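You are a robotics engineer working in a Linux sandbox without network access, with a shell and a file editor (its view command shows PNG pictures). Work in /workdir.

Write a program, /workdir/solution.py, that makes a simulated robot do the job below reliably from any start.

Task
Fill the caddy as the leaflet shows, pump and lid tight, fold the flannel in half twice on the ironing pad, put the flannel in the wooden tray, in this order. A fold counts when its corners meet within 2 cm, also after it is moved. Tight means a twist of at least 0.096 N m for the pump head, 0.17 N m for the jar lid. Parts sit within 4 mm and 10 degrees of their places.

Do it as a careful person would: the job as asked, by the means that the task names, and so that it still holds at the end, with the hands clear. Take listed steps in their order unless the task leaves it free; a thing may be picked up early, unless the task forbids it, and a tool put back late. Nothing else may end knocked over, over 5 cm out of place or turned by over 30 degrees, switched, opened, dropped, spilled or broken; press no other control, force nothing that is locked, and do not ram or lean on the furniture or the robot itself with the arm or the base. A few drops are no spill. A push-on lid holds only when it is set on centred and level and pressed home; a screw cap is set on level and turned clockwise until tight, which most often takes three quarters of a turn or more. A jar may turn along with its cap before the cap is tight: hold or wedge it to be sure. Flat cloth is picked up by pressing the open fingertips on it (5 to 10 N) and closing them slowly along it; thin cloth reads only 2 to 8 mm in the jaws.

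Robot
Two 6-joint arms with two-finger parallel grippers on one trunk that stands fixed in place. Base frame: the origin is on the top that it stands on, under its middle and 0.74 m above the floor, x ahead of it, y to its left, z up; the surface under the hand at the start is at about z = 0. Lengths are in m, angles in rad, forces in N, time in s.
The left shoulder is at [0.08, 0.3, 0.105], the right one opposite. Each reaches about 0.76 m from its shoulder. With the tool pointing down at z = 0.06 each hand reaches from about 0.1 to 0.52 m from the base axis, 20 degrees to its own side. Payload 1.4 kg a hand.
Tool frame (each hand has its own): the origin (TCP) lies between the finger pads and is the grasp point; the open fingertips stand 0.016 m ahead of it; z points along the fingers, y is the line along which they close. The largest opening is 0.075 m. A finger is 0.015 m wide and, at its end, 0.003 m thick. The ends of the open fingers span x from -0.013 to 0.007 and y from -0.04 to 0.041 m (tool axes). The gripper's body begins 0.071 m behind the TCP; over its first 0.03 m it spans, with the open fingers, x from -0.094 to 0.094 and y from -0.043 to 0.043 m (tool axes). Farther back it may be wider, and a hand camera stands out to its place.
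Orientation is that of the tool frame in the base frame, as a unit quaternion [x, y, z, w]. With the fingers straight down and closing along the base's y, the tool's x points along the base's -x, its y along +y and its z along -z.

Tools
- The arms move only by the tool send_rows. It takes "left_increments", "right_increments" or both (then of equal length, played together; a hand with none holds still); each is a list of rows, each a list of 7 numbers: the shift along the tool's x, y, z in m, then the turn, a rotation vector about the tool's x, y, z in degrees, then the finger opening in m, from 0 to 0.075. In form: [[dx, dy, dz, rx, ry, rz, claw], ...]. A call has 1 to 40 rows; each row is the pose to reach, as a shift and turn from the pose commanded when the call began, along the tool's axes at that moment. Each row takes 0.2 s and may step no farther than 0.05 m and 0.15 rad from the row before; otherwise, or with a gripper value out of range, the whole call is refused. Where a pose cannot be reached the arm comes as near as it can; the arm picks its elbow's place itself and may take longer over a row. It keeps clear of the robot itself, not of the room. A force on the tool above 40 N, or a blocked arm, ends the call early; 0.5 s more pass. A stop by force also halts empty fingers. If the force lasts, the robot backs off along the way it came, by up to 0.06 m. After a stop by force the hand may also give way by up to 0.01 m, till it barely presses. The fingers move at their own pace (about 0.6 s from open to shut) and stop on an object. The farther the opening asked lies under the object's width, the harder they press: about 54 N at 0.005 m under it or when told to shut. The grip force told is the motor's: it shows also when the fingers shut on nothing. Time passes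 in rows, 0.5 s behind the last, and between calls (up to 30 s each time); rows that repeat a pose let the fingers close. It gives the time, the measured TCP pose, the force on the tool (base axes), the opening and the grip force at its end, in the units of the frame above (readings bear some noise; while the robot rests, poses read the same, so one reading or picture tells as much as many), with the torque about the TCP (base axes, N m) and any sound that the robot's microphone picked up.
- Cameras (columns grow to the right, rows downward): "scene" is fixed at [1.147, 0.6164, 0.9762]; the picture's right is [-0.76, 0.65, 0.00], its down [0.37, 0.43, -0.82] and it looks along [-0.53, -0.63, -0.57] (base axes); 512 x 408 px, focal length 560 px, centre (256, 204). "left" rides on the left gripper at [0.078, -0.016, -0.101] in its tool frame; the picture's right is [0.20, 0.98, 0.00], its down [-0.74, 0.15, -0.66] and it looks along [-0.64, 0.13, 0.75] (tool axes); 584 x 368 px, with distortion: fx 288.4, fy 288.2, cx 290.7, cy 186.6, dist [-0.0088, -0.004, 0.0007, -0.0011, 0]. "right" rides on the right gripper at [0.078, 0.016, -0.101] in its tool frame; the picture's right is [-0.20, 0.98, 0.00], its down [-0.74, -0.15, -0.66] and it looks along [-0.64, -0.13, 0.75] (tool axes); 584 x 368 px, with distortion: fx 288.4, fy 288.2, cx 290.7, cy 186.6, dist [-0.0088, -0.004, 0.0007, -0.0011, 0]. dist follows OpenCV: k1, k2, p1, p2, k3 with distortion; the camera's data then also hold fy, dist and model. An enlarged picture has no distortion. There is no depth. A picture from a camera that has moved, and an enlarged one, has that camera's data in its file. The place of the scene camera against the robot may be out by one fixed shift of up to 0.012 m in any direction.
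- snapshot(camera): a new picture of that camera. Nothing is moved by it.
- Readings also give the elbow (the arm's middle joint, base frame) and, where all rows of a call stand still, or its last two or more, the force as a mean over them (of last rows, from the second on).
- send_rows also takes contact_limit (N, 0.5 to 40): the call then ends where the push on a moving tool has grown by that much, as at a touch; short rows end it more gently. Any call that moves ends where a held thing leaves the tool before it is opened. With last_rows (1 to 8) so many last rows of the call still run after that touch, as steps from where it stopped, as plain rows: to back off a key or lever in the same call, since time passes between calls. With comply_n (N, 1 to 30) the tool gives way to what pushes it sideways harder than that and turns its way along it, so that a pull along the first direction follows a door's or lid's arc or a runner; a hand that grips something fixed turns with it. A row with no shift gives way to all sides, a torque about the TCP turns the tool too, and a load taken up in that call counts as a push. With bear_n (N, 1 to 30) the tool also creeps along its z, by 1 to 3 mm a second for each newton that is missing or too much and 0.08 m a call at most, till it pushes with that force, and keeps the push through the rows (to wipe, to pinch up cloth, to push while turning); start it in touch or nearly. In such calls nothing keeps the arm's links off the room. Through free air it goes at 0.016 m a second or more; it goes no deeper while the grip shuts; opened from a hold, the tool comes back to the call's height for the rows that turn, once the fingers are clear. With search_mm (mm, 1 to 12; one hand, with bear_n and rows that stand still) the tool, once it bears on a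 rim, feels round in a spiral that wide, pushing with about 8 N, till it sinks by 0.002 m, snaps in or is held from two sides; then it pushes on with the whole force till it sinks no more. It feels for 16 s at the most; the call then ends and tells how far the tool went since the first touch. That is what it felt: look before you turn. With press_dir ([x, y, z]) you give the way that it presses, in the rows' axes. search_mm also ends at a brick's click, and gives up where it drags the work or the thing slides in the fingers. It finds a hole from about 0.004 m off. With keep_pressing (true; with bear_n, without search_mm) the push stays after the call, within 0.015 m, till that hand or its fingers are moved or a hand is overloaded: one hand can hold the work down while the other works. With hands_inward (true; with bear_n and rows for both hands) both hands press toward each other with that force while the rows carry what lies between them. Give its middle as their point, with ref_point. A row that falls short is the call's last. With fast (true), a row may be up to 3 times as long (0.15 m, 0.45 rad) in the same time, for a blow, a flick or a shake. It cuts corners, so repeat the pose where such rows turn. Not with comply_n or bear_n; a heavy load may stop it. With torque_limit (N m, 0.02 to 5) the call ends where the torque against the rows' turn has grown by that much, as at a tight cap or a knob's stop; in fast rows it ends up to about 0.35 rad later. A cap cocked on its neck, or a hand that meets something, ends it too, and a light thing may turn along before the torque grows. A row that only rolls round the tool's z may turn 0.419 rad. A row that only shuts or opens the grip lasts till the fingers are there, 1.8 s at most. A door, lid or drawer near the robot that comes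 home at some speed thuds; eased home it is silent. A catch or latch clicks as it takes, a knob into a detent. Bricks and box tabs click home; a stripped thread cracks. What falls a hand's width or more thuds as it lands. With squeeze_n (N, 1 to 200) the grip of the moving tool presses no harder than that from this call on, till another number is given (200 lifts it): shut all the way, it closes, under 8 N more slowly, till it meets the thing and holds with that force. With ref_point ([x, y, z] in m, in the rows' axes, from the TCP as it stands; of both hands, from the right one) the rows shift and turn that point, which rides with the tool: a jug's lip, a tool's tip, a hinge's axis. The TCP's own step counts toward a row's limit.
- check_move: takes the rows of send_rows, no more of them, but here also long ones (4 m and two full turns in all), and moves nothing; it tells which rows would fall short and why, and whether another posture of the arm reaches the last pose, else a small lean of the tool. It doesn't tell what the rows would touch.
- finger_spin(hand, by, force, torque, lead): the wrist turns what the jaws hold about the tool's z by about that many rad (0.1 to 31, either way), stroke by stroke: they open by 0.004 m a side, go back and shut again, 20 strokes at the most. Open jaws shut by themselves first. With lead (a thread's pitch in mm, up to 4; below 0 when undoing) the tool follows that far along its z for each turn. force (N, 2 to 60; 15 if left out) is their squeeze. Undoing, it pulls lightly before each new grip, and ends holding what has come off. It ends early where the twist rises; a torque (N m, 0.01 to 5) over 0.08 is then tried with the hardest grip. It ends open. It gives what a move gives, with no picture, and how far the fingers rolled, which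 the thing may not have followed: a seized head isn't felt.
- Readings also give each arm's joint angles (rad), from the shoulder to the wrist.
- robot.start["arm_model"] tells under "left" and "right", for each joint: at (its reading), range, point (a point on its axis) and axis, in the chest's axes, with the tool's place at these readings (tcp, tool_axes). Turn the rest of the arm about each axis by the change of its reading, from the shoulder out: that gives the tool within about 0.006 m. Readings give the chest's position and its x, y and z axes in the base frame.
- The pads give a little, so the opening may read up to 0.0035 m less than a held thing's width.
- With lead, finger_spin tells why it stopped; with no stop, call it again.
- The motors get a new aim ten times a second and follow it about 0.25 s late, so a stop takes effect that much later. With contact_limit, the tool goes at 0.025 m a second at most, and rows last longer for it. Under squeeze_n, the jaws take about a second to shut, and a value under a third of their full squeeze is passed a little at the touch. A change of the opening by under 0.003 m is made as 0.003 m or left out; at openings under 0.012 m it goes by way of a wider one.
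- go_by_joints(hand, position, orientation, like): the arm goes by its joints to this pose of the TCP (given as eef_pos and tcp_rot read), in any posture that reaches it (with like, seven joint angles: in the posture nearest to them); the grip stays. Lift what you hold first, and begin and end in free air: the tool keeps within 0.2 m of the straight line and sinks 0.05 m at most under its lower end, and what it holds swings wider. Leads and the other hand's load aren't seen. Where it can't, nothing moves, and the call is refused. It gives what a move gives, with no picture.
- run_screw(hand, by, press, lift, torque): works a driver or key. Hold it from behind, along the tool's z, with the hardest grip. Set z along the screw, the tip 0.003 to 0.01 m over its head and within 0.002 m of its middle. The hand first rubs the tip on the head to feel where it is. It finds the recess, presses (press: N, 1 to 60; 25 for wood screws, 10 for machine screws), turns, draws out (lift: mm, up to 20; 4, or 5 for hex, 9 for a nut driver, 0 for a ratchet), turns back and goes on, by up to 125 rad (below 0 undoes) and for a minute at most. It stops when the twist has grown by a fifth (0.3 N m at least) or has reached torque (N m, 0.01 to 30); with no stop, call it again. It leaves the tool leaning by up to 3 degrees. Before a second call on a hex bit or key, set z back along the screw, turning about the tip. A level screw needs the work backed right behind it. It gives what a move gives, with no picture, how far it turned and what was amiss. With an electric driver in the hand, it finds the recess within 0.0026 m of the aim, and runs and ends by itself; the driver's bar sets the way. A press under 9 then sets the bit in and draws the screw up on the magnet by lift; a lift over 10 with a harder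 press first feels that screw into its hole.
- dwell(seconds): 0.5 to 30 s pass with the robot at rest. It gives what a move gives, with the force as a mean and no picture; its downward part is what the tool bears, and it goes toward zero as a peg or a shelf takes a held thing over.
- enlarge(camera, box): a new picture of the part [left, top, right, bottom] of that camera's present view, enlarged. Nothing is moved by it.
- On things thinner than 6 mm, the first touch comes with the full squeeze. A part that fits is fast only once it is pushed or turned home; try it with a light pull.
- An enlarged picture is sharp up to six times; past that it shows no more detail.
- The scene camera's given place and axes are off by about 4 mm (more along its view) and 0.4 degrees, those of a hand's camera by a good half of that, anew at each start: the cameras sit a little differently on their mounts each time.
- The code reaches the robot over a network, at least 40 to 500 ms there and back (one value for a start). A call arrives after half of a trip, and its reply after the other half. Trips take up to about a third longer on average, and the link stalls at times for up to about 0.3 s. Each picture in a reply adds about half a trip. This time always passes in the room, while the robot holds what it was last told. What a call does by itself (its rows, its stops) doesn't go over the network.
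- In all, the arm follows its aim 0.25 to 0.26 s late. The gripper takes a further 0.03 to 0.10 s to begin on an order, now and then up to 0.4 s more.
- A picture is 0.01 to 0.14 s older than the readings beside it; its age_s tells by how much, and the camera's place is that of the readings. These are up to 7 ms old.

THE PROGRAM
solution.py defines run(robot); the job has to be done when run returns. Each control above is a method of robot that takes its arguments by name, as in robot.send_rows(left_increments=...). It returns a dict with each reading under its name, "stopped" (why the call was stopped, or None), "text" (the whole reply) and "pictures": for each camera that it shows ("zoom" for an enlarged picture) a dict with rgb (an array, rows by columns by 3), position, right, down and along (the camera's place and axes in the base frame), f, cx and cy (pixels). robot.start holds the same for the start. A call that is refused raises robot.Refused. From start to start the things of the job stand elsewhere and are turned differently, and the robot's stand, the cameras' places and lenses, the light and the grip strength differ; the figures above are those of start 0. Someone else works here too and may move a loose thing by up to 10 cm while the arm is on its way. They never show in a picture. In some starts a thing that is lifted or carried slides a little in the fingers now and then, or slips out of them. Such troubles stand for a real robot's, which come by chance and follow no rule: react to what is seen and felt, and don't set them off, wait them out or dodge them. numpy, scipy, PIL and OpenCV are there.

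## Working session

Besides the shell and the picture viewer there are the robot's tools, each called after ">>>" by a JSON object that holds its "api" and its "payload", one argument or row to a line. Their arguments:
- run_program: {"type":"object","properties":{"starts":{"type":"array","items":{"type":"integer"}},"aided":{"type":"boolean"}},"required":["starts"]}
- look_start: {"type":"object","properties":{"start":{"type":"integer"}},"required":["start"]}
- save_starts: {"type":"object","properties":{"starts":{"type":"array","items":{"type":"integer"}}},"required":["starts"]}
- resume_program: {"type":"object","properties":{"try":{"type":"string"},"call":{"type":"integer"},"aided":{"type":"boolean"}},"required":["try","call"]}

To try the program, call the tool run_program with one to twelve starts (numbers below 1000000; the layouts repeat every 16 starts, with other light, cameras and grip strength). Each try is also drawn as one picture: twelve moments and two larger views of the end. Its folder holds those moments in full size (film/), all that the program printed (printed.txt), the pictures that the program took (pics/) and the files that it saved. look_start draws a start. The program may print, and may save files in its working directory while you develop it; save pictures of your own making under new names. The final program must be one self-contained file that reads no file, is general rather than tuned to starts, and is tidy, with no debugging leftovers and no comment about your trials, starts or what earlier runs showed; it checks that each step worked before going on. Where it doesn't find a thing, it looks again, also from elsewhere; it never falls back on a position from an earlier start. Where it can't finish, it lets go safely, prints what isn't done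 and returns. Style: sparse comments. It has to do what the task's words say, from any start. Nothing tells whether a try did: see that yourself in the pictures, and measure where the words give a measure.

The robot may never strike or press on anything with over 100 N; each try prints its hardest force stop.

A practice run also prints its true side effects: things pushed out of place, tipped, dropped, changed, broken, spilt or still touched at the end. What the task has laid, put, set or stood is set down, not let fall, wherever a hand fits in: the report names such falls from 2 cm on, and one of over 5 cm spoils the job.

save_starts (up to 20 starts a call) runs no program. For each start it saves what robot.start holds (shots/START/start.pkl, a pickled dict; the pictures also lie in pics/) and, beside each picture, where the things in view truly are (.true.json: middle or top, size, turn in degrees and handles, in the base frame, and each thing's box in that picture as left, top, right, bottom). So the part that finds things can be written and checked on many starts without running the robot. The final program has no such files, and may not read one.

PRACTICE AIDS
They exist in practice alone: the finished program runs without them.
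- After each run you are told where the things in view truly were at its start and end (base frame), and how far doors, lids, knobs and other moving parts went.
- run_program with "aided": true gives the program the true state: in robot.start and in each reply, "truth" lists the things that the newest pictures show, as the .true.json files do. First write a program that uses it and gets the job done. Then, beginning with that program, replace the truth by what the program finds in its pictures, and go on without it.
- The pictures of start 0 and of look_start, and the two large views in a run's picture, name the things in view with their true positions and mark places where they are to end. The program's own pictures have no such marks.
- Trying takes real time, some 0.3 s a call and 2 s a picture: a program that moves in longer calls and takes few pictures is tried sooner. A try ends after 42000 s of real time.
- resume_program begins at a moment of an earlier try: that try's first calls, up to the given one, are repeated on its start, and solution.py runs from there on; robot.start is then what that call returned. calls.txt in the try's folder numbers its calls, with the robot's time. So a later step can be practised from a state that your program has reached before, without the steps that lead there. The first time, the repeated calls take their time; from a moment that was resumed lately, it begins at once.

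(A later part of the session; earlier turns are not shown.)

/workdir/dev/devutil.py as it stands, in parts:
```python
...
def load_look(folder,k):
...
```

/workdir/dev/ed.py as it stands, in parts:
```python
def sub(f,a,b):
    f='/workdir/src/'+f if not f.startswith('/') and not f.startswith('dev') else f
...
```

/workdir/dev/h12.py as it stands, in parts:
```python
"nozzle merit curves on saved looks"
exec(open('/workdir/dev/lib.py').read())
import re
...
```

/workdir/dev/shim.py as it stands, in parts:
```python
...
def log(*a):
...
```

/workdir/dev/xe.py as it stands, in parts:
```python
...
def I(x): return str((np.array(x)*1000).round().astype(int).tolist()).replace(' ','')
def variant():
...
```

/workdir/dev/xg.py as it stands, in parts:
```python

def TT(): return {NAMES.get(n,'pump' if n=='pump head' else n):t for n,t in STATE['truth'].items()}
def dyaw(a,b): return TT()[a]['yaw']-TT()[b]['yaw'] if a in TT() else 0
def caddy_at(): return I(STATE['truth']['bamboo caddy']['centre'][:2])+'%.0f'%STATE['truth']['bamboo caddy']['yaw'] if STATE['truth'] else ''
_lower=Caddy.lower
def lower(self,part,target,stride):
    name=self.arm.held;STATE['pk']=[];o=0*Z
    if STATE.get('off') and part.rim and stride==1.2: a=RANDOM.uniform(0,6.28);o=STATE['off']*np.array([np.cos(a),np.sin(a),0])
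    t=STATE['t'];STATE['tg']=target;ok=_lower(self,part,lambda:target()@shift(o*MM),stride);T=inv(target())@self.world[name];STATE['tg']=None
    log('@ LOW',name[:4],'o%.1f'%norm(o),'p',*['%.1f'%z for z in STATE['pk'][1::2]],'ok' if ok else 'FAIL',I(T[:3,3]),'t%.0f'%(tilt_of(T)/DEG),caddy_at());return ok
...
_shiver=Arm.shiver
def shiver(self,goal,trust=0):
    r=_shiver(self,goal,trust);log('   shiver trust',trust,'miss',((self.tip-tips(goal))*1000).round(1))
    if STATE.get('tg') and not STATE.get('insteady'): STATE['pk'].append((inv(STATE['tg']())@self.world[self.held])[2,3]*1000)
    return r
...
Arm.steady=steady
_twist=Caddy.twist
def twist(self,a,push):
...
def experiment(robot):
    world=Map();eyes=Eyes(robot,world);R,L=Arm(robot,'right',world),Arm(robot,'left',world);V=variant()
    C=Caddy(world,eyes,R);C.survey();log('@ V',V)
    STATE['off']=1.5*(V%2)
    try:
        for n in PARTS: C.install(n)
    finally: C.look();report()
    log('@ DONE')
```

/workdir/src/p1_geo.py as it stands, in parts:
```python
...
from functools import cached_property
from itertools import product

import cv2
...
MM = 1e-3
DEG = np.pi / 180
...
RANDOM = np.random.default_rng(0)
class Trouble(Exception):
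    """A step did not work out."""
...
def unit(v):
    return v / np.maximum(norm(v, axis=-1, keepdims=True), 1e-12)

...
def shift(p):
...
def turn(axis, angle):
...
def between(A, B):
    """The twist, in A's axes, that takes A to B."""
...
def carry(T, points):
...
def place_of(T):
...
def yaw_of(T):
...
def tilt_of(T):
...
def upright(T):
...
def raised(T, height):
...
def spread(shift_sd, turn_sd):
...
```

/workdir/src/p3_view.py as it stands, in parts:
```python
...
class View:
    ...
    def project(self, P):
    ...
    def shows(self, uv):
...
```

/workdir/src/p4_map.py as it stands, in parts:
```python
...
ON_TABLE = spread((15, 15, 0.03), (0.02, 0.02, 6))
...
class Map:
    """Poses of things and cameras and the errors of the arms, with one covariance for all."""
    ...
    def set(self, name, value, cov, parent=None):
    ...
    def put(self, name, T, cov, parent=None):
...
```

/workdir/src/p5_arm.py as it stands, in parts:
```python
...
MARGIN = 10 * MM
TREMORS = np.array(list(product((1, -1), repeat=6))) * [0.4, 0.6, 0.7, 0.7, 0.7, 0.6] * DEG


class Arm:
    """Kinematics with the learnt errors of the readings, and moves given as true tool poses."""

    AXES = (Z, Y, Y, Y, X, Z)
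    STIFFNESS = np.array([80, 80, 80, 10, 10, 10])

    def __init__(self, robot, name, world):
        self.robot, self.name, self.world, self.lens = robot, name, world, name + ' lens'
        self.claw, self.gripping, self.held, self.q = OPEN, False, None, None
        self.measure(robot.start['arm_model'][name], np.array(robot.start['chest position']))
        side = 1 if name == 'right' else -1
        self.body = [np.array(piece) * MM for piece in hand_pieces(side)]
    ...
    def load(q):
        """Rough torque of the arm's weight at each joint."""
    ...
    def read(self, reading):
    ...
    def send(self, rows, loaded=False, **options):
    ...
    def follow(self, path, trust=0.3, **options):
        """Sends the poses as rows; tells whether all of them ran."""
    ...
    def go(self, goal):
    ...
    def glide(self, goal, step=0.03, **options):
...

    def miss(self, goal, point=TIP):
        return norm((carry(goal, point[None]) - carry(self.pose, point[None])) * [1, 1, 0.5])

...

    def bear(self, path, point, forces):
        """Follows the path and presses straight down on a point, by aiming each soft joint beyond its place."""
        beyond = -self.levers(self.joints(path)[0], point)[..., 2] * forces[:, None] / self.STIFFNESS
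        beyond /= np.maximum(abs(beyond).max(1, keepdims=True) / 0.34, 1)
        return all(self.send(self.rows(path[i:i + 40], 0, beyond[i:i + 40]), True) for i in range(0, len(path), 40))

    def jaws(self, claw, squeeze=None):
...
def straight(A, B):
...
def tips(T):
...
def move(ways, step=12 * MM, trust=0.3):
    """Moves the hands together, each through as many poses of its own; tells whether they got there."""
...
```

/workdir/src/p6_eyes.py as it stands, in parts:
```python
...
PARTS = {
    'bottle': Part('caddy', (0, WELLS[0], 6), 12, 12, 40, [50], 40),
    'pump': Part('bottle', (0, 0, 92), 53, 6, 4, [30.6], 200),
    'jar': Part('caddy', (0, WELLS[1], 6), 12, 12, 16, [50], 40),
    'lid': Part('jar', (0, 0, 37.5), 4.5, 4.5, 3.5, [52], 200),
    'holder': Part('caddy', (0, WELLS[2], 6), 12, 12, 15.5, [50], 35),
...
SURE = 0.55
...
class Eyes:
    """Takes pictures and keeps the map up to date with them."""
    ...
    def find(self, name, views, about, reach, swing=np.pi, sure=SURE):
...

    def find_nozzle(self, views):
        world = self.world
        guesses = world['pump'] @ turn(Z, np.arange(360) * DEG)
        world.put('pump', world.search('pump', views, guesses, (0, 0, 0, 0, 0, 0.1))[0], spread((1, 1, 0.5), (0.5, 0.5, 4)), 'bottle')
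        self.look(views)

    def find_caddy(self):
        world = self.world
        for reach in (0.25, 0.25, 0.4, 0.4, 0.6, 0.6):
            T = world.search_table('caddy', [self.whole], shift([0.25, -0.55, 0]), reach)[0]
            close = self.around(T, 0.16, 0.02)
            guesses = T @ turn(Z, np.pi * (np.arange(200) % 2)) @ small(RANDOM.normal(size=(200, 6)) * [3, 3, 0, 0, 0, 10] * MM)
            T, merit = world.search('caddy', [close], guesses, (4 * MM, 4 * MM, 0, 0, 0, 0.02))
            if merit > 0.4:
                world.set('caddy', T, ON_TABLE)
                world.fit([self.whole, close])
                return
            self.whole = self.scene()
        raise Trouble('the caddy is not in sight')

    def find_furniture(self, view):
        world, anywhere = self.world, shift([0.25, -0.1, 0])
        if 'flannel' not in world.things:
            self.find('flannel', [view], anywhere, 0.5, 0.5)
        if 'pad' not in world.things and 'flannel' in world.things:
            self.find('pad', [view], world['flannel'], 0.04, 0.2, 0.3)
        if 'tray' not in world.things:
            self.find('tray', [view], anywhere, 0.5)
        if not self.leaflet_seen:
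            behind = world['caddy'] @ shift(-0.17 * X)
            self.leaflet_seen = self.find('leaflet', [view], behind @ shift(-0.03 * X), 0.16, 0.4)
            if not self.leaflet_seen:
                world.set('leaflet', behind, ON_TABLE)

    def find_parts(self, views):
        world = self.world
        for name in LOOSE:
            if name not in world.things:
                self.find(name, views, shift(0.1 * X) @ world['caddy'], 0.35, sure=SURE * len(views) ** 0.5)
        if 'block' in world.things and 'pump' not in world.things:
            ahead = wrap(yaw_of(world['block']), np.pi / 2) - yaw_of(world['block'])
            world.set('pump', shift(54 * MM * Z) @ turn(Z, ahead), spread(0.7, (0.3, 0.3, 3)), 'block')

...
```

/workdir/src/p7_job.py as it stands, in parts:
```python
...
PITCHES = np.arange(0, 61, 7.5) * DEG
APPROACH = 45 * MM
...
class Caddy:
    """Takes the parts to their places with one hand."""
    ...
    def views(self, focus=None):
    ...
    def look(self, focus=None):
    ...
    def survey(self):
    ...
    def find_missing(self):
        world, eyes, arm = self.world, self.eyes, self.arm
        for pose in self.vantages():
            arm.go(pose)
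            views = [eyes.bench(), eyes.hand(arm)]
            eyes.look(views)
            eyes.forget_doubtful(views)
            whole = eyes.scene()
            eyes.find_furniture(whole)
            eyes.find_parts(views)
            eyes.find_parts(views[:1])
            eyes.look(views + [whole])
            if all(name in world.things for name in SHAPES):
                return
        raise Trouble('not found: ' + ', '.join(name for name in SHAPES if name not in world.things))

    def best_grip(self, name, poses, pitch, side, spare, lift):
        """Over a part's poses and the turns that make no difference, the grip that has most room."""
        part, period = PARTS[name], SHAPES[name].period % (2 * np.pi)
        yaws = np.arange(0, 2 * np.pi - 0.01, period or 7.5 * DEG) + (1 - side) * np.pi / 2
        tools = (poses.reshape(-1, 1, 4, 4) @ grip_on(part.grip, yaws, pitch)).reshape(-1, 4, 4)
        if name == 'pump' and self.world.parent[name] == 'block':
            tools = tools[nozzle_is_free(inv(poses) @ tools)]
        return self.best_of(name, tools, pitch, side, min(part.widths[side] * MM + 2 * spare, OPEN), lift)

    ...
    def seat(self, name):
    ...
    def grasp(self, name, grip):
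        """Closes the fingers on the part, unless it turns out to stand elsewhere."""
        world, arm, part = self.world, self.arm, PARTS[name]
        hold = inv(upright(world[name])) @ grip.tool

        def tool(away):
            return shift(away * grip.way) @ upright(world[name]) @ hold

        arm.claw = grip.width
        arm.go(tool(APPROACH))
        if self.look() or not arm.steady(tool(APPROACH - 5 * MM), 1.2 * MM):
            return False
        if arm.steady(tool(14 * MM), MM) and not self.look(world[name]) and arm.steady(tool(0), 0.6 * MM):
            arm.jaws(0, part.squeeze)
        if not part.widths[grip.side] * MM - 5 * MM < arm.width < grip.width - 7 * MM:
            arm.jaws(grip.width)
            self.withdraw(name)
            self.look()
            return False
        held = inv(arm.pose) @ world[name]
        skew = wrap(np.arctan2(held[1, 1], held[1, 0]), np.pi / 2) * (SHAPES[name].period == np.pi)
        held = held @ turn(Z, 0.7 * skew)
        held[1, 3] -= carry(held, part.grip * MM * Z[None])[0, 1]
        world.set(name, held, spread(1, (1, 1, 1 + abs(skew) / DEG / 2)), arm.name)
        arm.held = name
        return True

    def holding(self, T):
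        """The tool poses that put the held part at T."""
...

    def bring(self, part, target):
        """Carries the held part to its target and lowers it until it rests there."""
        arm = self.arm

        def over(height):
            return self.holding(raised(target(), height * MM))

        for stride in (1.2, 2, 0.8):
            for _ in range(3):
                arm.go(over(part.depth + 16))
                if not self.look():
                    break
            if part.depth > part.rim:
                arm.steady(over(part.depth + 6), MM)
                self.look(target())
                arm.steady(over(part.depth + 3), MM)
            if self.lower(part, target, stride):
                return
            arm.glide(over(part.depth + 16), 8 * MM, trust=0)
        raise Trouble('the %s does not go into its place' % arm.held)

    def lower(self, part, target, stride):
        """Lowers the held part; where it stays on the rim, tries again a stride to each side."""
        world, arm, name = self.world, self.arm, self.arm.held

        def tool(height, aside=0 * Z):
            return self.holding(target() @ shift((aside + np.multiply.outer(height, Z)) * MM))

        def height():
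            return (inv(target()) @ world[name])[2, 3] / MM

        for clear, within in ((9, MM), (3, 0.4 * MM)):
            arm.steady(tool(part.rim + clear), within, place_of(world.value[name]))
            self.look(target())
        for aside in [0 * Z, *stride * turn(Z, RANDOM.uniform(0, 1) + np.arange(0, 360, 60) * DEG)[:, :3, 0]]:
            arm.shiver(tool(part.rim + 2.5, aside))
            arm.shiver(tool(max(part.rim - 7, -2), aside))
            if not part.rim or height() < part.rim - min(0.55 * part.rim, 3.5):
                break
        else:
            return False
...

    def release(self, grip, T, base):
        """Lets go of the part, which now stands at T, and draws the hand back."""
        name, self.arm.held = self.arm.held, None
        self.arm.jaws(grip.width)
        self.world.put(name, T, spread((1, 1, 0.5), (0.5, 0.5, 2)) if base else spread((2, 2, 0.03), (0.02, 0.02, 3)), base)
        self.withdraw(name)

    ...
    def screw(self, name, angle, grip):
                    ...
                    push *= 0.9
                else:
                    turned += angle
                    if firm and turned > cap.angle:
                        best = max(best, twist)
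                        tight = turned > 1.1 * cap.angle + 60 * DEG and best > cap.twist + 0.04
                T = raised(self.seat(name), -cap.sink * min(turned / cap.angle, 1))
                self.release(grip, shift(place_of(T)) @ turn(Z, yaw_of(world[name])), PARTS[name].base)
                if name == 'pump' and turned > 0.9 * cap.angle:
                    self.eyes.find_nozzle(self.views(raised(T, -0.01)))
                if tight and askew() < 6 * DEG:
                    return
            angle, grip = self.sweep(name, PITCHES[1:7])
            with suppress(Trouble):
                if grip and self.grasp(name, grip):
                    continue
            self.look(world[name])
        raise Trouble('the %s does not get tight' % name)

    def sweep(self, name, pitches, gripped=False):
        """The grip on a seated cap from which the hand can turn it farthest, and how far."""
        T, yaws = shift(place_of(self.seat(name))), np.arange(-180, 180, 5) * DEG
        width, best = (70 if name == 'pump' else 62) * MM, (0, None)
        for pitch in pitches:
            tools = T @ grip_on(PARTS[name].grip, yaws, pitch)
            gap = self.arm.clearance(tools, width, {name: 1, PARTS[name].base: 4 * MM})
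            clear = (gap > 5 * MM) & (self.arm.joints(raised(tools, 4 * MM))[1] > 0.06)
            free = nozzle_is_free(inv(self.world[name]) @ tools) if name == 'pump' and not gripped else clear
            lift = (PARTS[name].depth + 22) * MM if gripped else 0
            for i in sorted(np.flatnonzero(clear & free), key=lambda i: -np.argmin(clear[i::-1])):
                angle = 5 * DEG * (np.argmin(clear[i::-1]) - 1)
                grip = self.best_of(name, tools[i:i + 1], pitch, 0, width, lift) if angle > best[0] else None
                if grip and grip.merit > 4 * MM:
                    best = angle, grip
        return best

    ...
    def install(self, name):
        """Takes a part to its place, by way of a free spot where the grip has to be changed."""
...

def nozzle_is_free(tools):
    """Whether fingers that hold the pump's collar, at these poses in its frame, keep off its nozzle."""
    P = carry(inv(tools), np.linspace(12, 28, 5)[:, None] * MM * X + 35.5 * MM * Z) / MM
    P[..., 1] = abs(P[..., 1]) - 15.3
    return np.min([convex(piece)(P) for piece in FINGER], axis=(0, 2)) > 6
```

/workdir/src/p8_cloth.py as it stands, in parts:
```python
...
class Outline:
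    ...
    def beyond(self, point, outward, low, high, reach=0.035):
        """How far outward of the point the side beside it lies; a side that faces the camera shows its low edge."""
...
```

```bash
cd /workdir; python - <<'EOF'
import pickle,numpy as np
np.set_printoptions(suppress=True,linewidth=160)
for s in (12,21):
    D=pickle.load(open('runs/035_start%d/D.pkl'%s,'rb'));G=D[0][4]
    for tag,qc,q,T,C in D[:30]:
        print(tag.ljust(9),((T[:3,3]-G[:3,3])*1000).round(1),'lag',np.degrees(q-qc).round(2))
    print()
EOF
```

```text
start     [-1.8  1.6  0.1] lag [-0.25 -0.25  0.2   0.34 -0.37 -0.32]
stair -1  [-1.2  0.6 -0.1] lag [-0.2  -0.19  0.    0.22 -0.21 -0.13]
stair -2  [-0.5  0.6 -0.6] lag [-0.14  0.01 -0.35  0.46 -0.27 -0.1 ]
stair -3  [-0.2  0.3 -1.2] lag [-0.11 -0.07 -0.32  0.31 -0.27 -0.14]
stair -4  [-0.6  0.5 -3.7] lag [-0.12  0.04 -0.16  0.32 -0.2  -0.11]
stair -5  [-0.1  0.  -3.8] lag [-0.08  0.08 -0.38  0.33 -0.16 -0.07]
stair -6  [-0.3  0.4 -5.6] lag [-0.17  0.08 -0.21  0.32 -0.4  -0.22]
stair -7  [ 0.1  0.1 -6. ] lag [-0.05  0.23 -0.53  0.5  -0.17 -0.05]
stair -8  [ 0.  -0.3 -7.9] lag [-0.15  0.32 -0.43  0.39 -0.33 -0.23]
stair -9  [-0.3  0.2 -8.7] lag [-0.15  0.2  -0.35  0.43 -0.3  -0.12]
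stair -10 [ 0.3 -0.2 -9.8] lag [-0.1   0.34 -0.48  0.41 -0.28 -0.07]
stair -9  [ 0.1 -0.2 -9.7] lag [-0.13  0.28 -0.2   0.2  -0.29 -0.1 ]
stair -8  [ 0.1 -0.2 -9.7] lag [-0.13  0.23  0.08 -0.04 -0.29 -0.1 ]
stair -7  [ 0.4  0.  -9.4] lag [-0.06  0.18  0.3  -0.22 -0.29 -0.15]
stair -6  [ 0.3 -0.2 -7.2] lag [-0.09  0.11  0.14 -0.14 -0.28 -0.16]
stair -5  [-0.2  0.3 -7.2] lag [-0.13  0.07  0.38 -0.17 -0.29 -0.1 ]
stair -4  [ 0.1  0.2 -5.8] lag [-0.04  0.06  0.31 -0.18 -0.19 -0.14]
stair -3  [ 0.   0.  -4.5] lag [-0.11  0.02  0.31 -0.22 -0.29 -0.19]
stair -2  [ 0.2 -0.1 -3. ] lag [-0.09 -0.08  0.35 -0.34 -0.23 -0.01]
stair -1  [ 0.1 -0.2 -0.6] lag [-0.07 -0.07  0.03 -0.1  -0.14 -0.  ]
stair 0   [-0.2  0.3 -0. ] lag [-0.11 -0.15  0.2  -0.11 -0.24 -0.03]
up        [-0.2  0.1 12.9] lag [-0.09 -0.13 -0.03  0.01 -0.14 -0.02]
down4     [ 0.4  0.3 -0.7] lag [-0.01  0.45 -0.46  0.51 -0.2  -0.02]
wait      [ 0.4  0.4 -0.7] lag [-0.    0.43 -0.44  0.51 -0.19 -0.01]
up        [ 0.3 -0.1 13. ] lag [-0.07 -0.11 -0.04 -0.08 -0.2   0.02]
down4     [ 0.4  0.1 -1.3] lag [-0.03  0.46 -0.33  0.38 -0.2  -0.04]
wait      [ 0.2  0.1 -1.3] lag [-0.06  0.44 -0.3   0.38 -0.22 -0.06]
up        [ 0.7  0.4 12.4] lag [ 0.08 -0.12  0.09 -0.13 -0.08  0.13]
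down10    [-0.2  0.3 -1.5] lag [-0.1   0.35 -0.16  0.33 -0.21  0.  ]
wait      [-0.2  0.4 -1.5] lag [-0.09  0.33 -0.13  0.33 -0.2   0.01]

start     [-0.5 -0.9 -1.3] lag [-0.08  0.43 -0.29  0.25  0.14 -0.04]
stair -1  [-0.4 -0.2 -2.1] lag [-0.03  0.23 -0.07  0.15  0.06 -0.08]
stair -2  [-0.4 -0.2 -2.1] lag [-0.03  0.28 -0.37  0.39  0.06 -0.08]
stair -3  [-0.2 -1.2 -3.5] lag [-0.08  0.32 -0.28  0.11  0.06 -0.12]
stair -4  [-0.2 -0.8 -4.4] lag [-0.06  0.4  -0.44  0.34  0.05 -0.1 ]
stair -5  [-0.4 -1.3 -5.1] lag [-0.13  0.32 -0.38  0.19  0.07 -0.02]
stair -6  [-0.1 -0.7 -6.5] lag [-0.03  0.39 -0.4   0.31  0.06 -0.08]
stair -7  [-0.3 -0.6 -7.5] lag [-0.05  0.35 -0.35  0.31  0.05 -0.1 ]
stair -8  [ 0.4 -0.5 -7.8] lag [ 0.11  0.37 -0.52  0.37  0.2   0.03]
stair -9  [-0.3 -1.  -9.4] lag [-0.04  0.37 -0.38  0.25  0.17 -0.  ]
stair -10 [ -0.6  -1.  -10.6] lag [-0.09  0.33 -0.29  0.21  0.15 -0.04]
stair -9  [ -0.2  -0.5 -10.5] lag [ 0.01  0.23  0.03 -0.03  0.19  0.05]
stair -8  [ 0.2 -0.3 -9.7] lag [ 0.09  0.22  0.08 -0.09  0.22  0.13]
stair -7  [-0.5 -0.5 -9.1] lag [-0.03  0.17  0.24 -0.17  0.17  0.01]
stair -6  [ 0.4 -0.5 -7.9] lag [ 0.07  0.18  0.2  -0.25  0.12  0.02]
stair -5  [ 0.  -0.7 -6.1] lag [-0.01  0.05  0.21 -0.3   0.14  0.11]
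stair -4  [ 0.1 -0.2 -5.6] lag [ 0.04  0.09  0.24 -0.22  0.14  0.14]
stair -3  [ 0.2 -0.4 -4.7] lag [ 0.05 -0.03  0.44 -0.46  0.14  0.05]
stair -2  [-0.3 -0.1 -4.7] lag [-0.01 -0.04  0.64 -0.48  0.12  0.1 ]
stair -1  [-0.5 -0.3 -2.6] lag [-0.04 -0.12  0.51 -0.43  0.12  0.07]
stair 0   [-0.2 -0.2 -0.7] lag [ 0.01 -0.06  0.24 -0.22  0.14  0.12]
up        [-0.1  0.9 11.6] lag [ 0.09 -0.35  0.53 -0.32  0.08  0.11]
down4     [-0.2 -0.7 -1. ] lag [-0.05  0.36 -0.25  0.2   0.08  0.01]
wait      [-0.2 -0.7 -1.1] lag [-0.1   0.42 -0.31  0.27 -0.03 -0.02]
up        [-0.2  0.9 11.7] lag [ 0.07 -0.36  0.51 -0.29  0.08  0.09]
down4     [ 0.2 -0.8 -0.4] lag [-0.04  0.35 -0.35  0.19  0.01  0.08]
wait      [ 0.3 -0.7 -0.8] lag [-0.02  0.32 -0.22  0.09  0.02  0.1 ]
up        [ 0.1  0.8 12.1] lag [ 0.07 -0.36  0.45 -0.31  0.01  0.11]
down10    [ 0.3 -0.7 -1. ] lag [ 0.03  0.26 -0.09 -0.03  0.13  0.09]
wait      [ 0.3 -0.7 -1.1] lag [ 0.03  0.25 -0.06 -0.05  0.13  0.09]
```

```bash
cd /workdir; cat > /tmp/e3.py <<'EOF'
exec(open('/workdir/dev/ed.py').read())
A,E,J,M='p5_arm.py','p6_eyes.py','p7_job.py','p4_map.py'
sub('p1_geo.py','from itertools import product\n','')
between(A,'TREMORS = np','\n\n\nclass Arm',"TREMOR = np.array([0.6, 1, -1, 1, 1, 0.8]) * DEG")
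between(A,'    def shiver(self','    def miss(self','''    def steps(self, goals, trust=0.9):
        """Goes from pose to pose; where the steps are alike, the lag of one makes up for that of the next."""
        for goal in goals:
            self.follow(straight(self.pose, goal)[[50, 110, 165, -1]], trust)
            trust = 0.9

''')
sub(A,'''    def bear(self, path, point, forces):
        """Follows the path and presses straight down on a point, by aiming each soft joint beyond its place."""
''','''    def bear(self, path, point, forces, tremor=0):
        """Follows the path and presses straight down on a point, by aiming each soft joint beyond its place.

        A tremor keeps the joints from sticking.
        """
''')
sub(A,'''0.34, 1)
''','''0.34, 1)
        beyond[:-1] += tremor * np.outer((-1) ** np.arange(len(path) - 1), TREMOR)
''')
between(E,'    def find_nozzle(self','    def find_caddy(self','''    def find_nozzle(self, views):
        """The pump may have lagged behind the fingers; its chrome nozzle shows as streaks along its axis."""
        self.look(views)
        poses, merit = self.world['pump'] @ turn(Z, np.arange(-10, 34, 2) * DEG), 0
        axis = carry(poses, np.arange(11, 28)[:, None] * MM * X + 35.5 * MM * Z)
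        for view in views:
            side = unit(np.cross(poses[:, :3, 0], axis[:, 8] - place_of(view.T)))
            uv = view.project(axis[:, :, None] + side[:, None, None] * np.arange(-9, 10)[:, None] * MM / 2)
            strip = cv2.remap(view.image, uv.reshape(len(poses), -1, 2).astype(np.float32), None, cv2.INTER_LINEAR)
            strip, shown = strip.reshape(*uv.shape[:-1], 3), view.shows(uv)[:, 1:-1, 1:-1, None]
            across, along = (shown * slope / (norm(slope, axis=-1, keepdims=True) + 0.1) for slope in (
                strip[:, 1:-1, 2:] - strip[:, 1:-1, :-2], (strip[:, 2:, 1:-1] - strip[:, :-2, 1:-1]) / 2))
            merit += (norm(across.mean(1), axis=-1) - 0.7 * norm(along, axis=-1).mean(1)).mean(1)
        self.world.put('pump', poses[merit.argmax()], spread(0.5, (0.3, 0.3, 1)), 'bottle')

''')
between(E,'    def find_furniture(self','    def find_parts(self','''    def find_furniture(self, *views):
        world, anywhere = self.world, shift([0.25, -0.1, 0])
        if 'flannel' not in world.things:
            self.find('flannel', views[:1], anywhere, 0.5, 0.5)
        if 'pad' not in world.things and 'flannel' in world.things:
            self.find('pad', views[:1], world['flannel'], 0.04, 0.2, 0.3)
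        if 'tray' not in world.things:
            self.find('tray', views[:1], anywhere, 0.5)
        if not self.leaflet_seen:
            behind = world['caddy'] @ shift(-0.17 * X)
            self.leaflet_seen = self.find('leaflet', views, behind @ shift(-0.03 * X), 0.16, 0.4, SURE * len(views) ** 0.5)
            if not self.leaflet_seen:
                world.set('leaflet', behind, ON_TABLE)

''')
sub(J,"            eyes.find_furniture(whole)\n","            eyes.find_furniture(whole, views[1])\n")
between(J,'        def tool(away):','        if not part.widths','''        def tools(*away):
            return shift(np.outer(away, grip.way) * MM) @ upright(world[name]) @ hold

        def high():
            return (arm.tip - tips(tools(0)[0])) @ grip.way

        arm.claw = grip.width
        arm.go(shift(APPROACH * grip.way) @ grip.tool)
        if self.look():
            return False
        arm.steps(tools(34, 25, 16), 0.3)
        if not self.look(world[name]):
            for _ in range(3):
                arm.steps(tools(8, 0))
                arm.follow(raised(arm.pose, 1.5 * MM)[None], 1)
                if abs(high()) < 2.2 * MM:
                    arm.jaws(0, part.squeeze)
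                    break
                arm.glide(tools(24)[0], 8 * MM, trust=0)
                arm.steps(tools(16), 0)
''')
between(J,'    def bring(self','    def release(self','''    def bring(self, part, target):
        """Carries the held part to its target and lowers it until it rests there."""
        arm = self.arm

        def over(height):
            return self.holding(raised(target(), np.array(height) * MM))

        for _ in range(3):
            for _ in range(3):
                arm.go(over(part.depth + 19))
                if not self.look():
                    break
            arm.steps(over([part.depth + 11]), 0.3)
            if part.depth > part.rim:
                self.look(target())
                arm.steps(over(np.linspace(part.depth + 3, part.rim + 11, (part.depth - part.rim) // 8)))
            if self.lower(part, target):
                return
            arm.glide(over(part.depth + 19), 8 * MM, trust=0)
        raise Trouble('the %s does not go into its place' % arm.held)

    def lower(self, part, target):
        """Lowers the held part; where it stays on the rim, slides it round there, lightly, until it drops in."""
        world, arm, name = self.world, self.arm, self.arm.held
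        point = place_of(target()) + part.rim * MM * Z

        def tool(height, aside=0 * Z):
            return self.holding(target() @ shift((aside + np.multiply.outer(height, Z)) * MM))

        def height():
            return (inv(target()) @ world[name])[2, 3] / MM

        self.look(target())
        arm.steps([tool(part.rim + 3)])
        self.look(target())
        if not self.feel(part, tool, height, point):
            return False
        aside = (inv(target()) @ world[name])[:3, 3] / MM * [1, 1, 0]
        press = np.array([0.5, 1.5, 3, 3, 1]) * (1 if part.rim else 0.3)
        arm.bear(tool(np.array([max(height(), 0) / 2, 0, 0, 0, 0]), aside), place_of(target()), press)
        self.look(target())
        return height() < 2.8 and tilt_of(world[name]) < 5 * DEG

    def feel(self, part, tool, height, point, force=1, tremor=1.1):
        arm = self.arm
        arm.bear(tool(np.linspace(part.rim + 3, part.rim, 8)), point, np.linspace(0, force, 8), tremor)
        for radius in (1, 1.8, 2.6, 3.4, 4.2, 3, 2.2, 1.4, 0.6, None):
            if not part.rim or height() < part.rim - min(0.55 * part.rim, 3.5):
                return True
            if radius:
                arm.bear(tool(part.rim, radius * turn(Z, np.linspace(0, 2 * np.pi, 14))[:, :3, 0]), point, np.full(14, force), tremor)
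        return False

''')
sub(J,'''                if name == 'pump' and turned > 0.9 * cap.angle:
                    self.eyes.find_nozzle(self.views(raised(T, -0.01)))
''','''                if name == 'pump' and turned > cap.angle:
                    move({self.arm: [raised(self.arm.pose, 30 * MM)]})
                    self.eyes.find_nozzle(self.views(T))
''')
sub(J,'''            angle, grip = self.sweep(name, PITCHES[1:7])
''','''            angle, grip = self.sweep(name, PITCHES[1:7])
            if angle < 20 * DEG:
                angle, grip = self.sweep(name, PITCHES[1:], give=2.5 * MM)
''')
sub(J,"    def sweep(self, name, pitches, gripped=False):","    def sweep(self, name, pitches, gripped=False, give=0):")
sub(J,"(gap > 5 * MM) &","(gap > 5 * MM - give) &")
sub(J,"nozzle_is_free(inv(self.world[name]) @ tools) if","nozzle_gap(inv(self.world[name]) @ tools) > 3 * MM - give if")
sub(J,"if grip and grip.merit > 4 * MM:","if grip and grip.merit > 4 * MM - give:")
sub(J,"tools[nozzle_is_free(inv(poses) @ tools)]","tools[nozzle_gap(inv(poses) @ tools) > 3 * MM]")
sub(J,'''def nozzle_is_free(tools):
    """Whether fingers that hold the pump's collar, at these poses in its frame, keep off its nozzle."""''','''def nozzle_gap(tools):
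    """How far fingers that hold the pump's collar, at these poses in its frame, keep off its nozzle."""''')
sub(J,"axis=(0, 2)) > 6","axis=(0, 2)) * MM - 3 * MM")
between('dev/xg.py','def lower(self,part,target,stride):','_twist=Caddy.twist','''def lower(self,part,target):
    name=self.arm.held;STATE['stirs']=0
    t=STATE['t'];ok=_lower(self,part,target);T=inv(target())@self.world[name]
    log('@ LOW',name[:4],'s%d'%STATE['stirs'],'ok' if ok else 'FAIL',I(T[:3,3]),'t%.0f'%(tilt_of(T)/DEG),caddy_at());return ok
Caddy.lower=lower
_bear=Arm.bear
def bear(self,path,point,forces,tremor=0):
    STATE['stirs']=STATE.get('stirs',0)+(len(forces)==14 and tremor>0);r=_bear(self,path,point,forces,tremor)
    if self.held and tremor: log('   bear z %.1f'%(self.world[self.held][2,3]*1000),((place_of(self.world[self.held])-point)*1000).round(1))
    return r
Arm.bear=bear
_steps=Arm.steps
def steps(self,goals,trust=.9):
    for g in goals:
        _steps(self,[g],trust);trust=.9;log('   step miss',((self.tip-tips(g))*1000).round(1))
    STATE['goal']=g
Arm.steps=steps
_jaws=Arm.jaws
def jaws(self,claw,squeeze=None):
    a=self.tip;_jaws(self,claw,squeeze)
    if squeeze and 'goal' in STATE: log('@ GR',((a-tips(STATE['goal']))*1000).round(1),'%.1f'%((self.tip-tips(STATE['goal']))[2]*1000))
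Arm.jaws=jaws
''')
sub('dev/xg.py',"    STATE['off']=1.5*(V%2)\n","")
EOF
python /tmp/e3.py; cat > dev/xj.py <<'EOF'

def experiment(robot):
    world=Map();eyes=Eyes(robot,world);R,L=Arm(robot,'right',world),Arm(robot,'left',world);V=variant()
    C=Caddy(world,eyes,R);C.survey();log('@ V',V,eyes.leaflet_seen)
    feel=Caddy.feel
    def trials(self,part,tool,height,point):
        name=R.held
        if name not in TEST or not part.rim: return feel(self,part,tool,height,point)
        for k in range(18):
            a=RANDOM.uniform(0,6.28);o=(1.5,2.2,3)[k//6]*np.array([np.cos(a),np.sin(a),0]);v=(k+V)%6
            def tl(h,aside=0*Z): return tool(h,aside+o)
            if k: R.glide(tool(part.rim+(11 if name=='pump' else 15)),5*MM,trust=0);R.steps([tl(part.rim+7)],0.3);R.steps([tl(part.rim+3)],.6);C.look(shift(point))
            else: R.steps([tl(part.rim+3)],.3)
            c0=np.array(STATE['truth']['bamboo caddy']['centre']);t=STATE['t'];STATE['stirs']=0;point=place_of(C.seat(name))+part.rim*MM*Z
            ins=lambda: height()<part.rim-min(.55*part.rim,3.5)
            if v<4: ok=feel(self,part,tl,height,point,*[(1,.8),(1,1.3),(.4,1.3),(2,1.)][v])
            elif v==4:
                R.send([[0]*6+[0]]*3,bear_n=2,search_mm=5,press_dir=(R.reading[:3,:3].T@-Z).tolist());ok=ins()
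            else:
                for j in range(30):
                    s=min(.6*j**.5,3.2)*np.array([np.cos(2.4*j),np.sin(2.4*j),0]);STATE['stirs']=j
                    _bear(R,tl(part.rim+np.array([4,3,0,0]),s),point,np.array([0,0,.6,1.2]))
                    if ins(): break
                ok=ins()
            log('@ TR',name,'v%d'%v,'o%.1f'%norm(o),'ok' if ok else 'FAIL','n%d'%STATE['stirs'],'%.0fs'%(STATE['t']-t),'h%.1f'%height(),'drag%.0f'%(norm(np.array(STATE['truth']['bamboo caddy']['centre'])-c0)*1000),'tilt',TT()[part.base]['tilt'])
        R.glide(tool(part.rim+11),5*MM,trust=0);R.steps([tool(part.rim+3)],.3)
        return feel(self,part,tool,height,point)
    Caddy.feel=trials;Caddy.screw=lambda s,n,a,g:s.release(g,upright(world[n]),PARTS[n].base)
    TEST=('pump','shade','dish','rest')
    for n in (('bottle','pump'),('holder','tealight','shade'),('bottle','jar','holder','dish'),('dish','rest'))[V%4]:
        if V%4==3 and n=='dish':
            TEST=('rest',)
            for m in ('bottle','jar','holder'): C.install(m)
        C.install(n)
    log('@ DONE')
EOF
dev/mk.sh && python dev/sim2.py '0,12' | cut -c1-400; cat > /tmp/u.py <<'EOF'
exec(open('/workdir/dev/lib.py').read())
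w,e,R,L,vs,truth=load_look('runs/036_start24',2);e.look(vs);w2,e2,_,_,v3,_=load_look('runs/036_start24',3);print([v.camera for v in v3])
for k in range(3):
    e.leaflet_seen=False;e.find_furniture(v3[2],vs[1]);print(e.leaflet_seen,place_of(w['leaflet']),yaw_of(w['leaflet'])/DEG,place_of(w['caddy']))
for d,ks in (('036_start6',(66,67,51)),('036_start7',(49,51)),('036_start9',(89,))):
  for k in ks:
    w,e,R,L,vs,truth=load_look('runs/'+d,k);t=truth['pump head']['yaw']-90;w.put('pump',shift(place_of(w['pump']))@turn(Z,(t-17)*DEG),spread(.5,1),'bottle');e.find_nozzle(vs);print(t,round(yaw_of(w['pump'])/DEG),end=' | ')
EOF
python /tmp/u.py; dev/mk.sh dev/devutil.py dev/shim.py dev/xe.py dev/xg.py dev/xj.py
```

```text
0 
['right lens', 'scene']Traceback (most recent call last):
  File "/workdir/dev/sim2.py", line 37, in <module>
    try: C.install(n);print(' %s %.2f/%.0f'%(n,rb.low[0],rb.low[1]*1000),end='')
         ~~~~~~~~~^^^
  File "<string>", line 1666, in install
  File "<string>", line 1631, in put_in
  File "<string>", line 1494, in bring
  File "<string>", line 1513, in lower
  File "<string>", line 1523, in feel
TypeError: <lambda>() takes 4 positional arguments but 5 were given
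Traceback (most recent call last):
  File "/tmp/u.py", line 4, in <module>
    e.leaflet_seen=False;e.find_furniture(v3[2],vs[1]);print(e.leaflet_seen,place_of(w['leaflet']),yaw_of(w['leaflet'])/DEG,place_of(w['caddy']))
                                          ~~^^^
IndexError: list index out of range
```

```bash
cd /workdir; wc -l src/*.py; ls dev; cat dev/mk.sh; ls runs | tail -5
```

```text
  112 src/p1_geo.py
  253 src/p2_shapes.py
  123 src/p3_view.py
  243 src/p4_map.py
  357 src/p5_arm.py
  205 src/p6_eyes.py
  393 src/p7_job.py
  257 src/p8_cloth.py
   10 src/p9_run.py
 1953 total
a.png
all_right.png
all_scene.png
b.png
base0.py
c.png
c1.py
c10.py
c11.py
c2.py
c3.py
c4.py
c5.py
c6.py
c7.py
c8.py
c9.py
cam3.npy
ck.py
d1.py
devutil.py
e1.py
e2.py
e3.py
e4.py
e5.py
ed.py
fit_0.pkl
fit_2.pkl
fit_3.pkl
fit_8.pkl
fit_9.pkl
g2.py
g3.py
g4.py
grid.py
h1.py
h10.py
h11.py
h12.py
h2.py
h3.py
h4.py
h5.py
h6.py
h7.py
h8.py
h9.py
k1.py
k2.py
k3.py
kin.py
last.sh
lib.py
m1.py
m2.py
m3.py
m4.py
m5.py
m6.py
m7.py
m8.py
meas.py
mk.sh
o1.txt
o2.txt
plot.py
r1.py
r2.py
res.sh
s.jpg
sh.py
sheet.py
shim.py
sim.py
sim2.py
sub.py
t.png
t1.py
t2.py
t3.py
t4.py
t5.py
t6.py
t7.py
t8.py
t9.py
v.png
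v1.png
vis0.py
x1.py
x2.py
x3.py
x4.py
x5.py
x6.py
x7.py
x8.py
x9.py
xa.py
xb.py
xc.py
xd.py
xe.py
xf.py
xg.py
xh.py
xi.py
xj.py
xr.py
#!/bin/bash
cd /workdir; cat src/p*.py "$@" > solution.py; python -c "import ast;ast.parse(open('solution.py').read())"
036_start7
036_start9
037_start2
037_start6
037_start7
```

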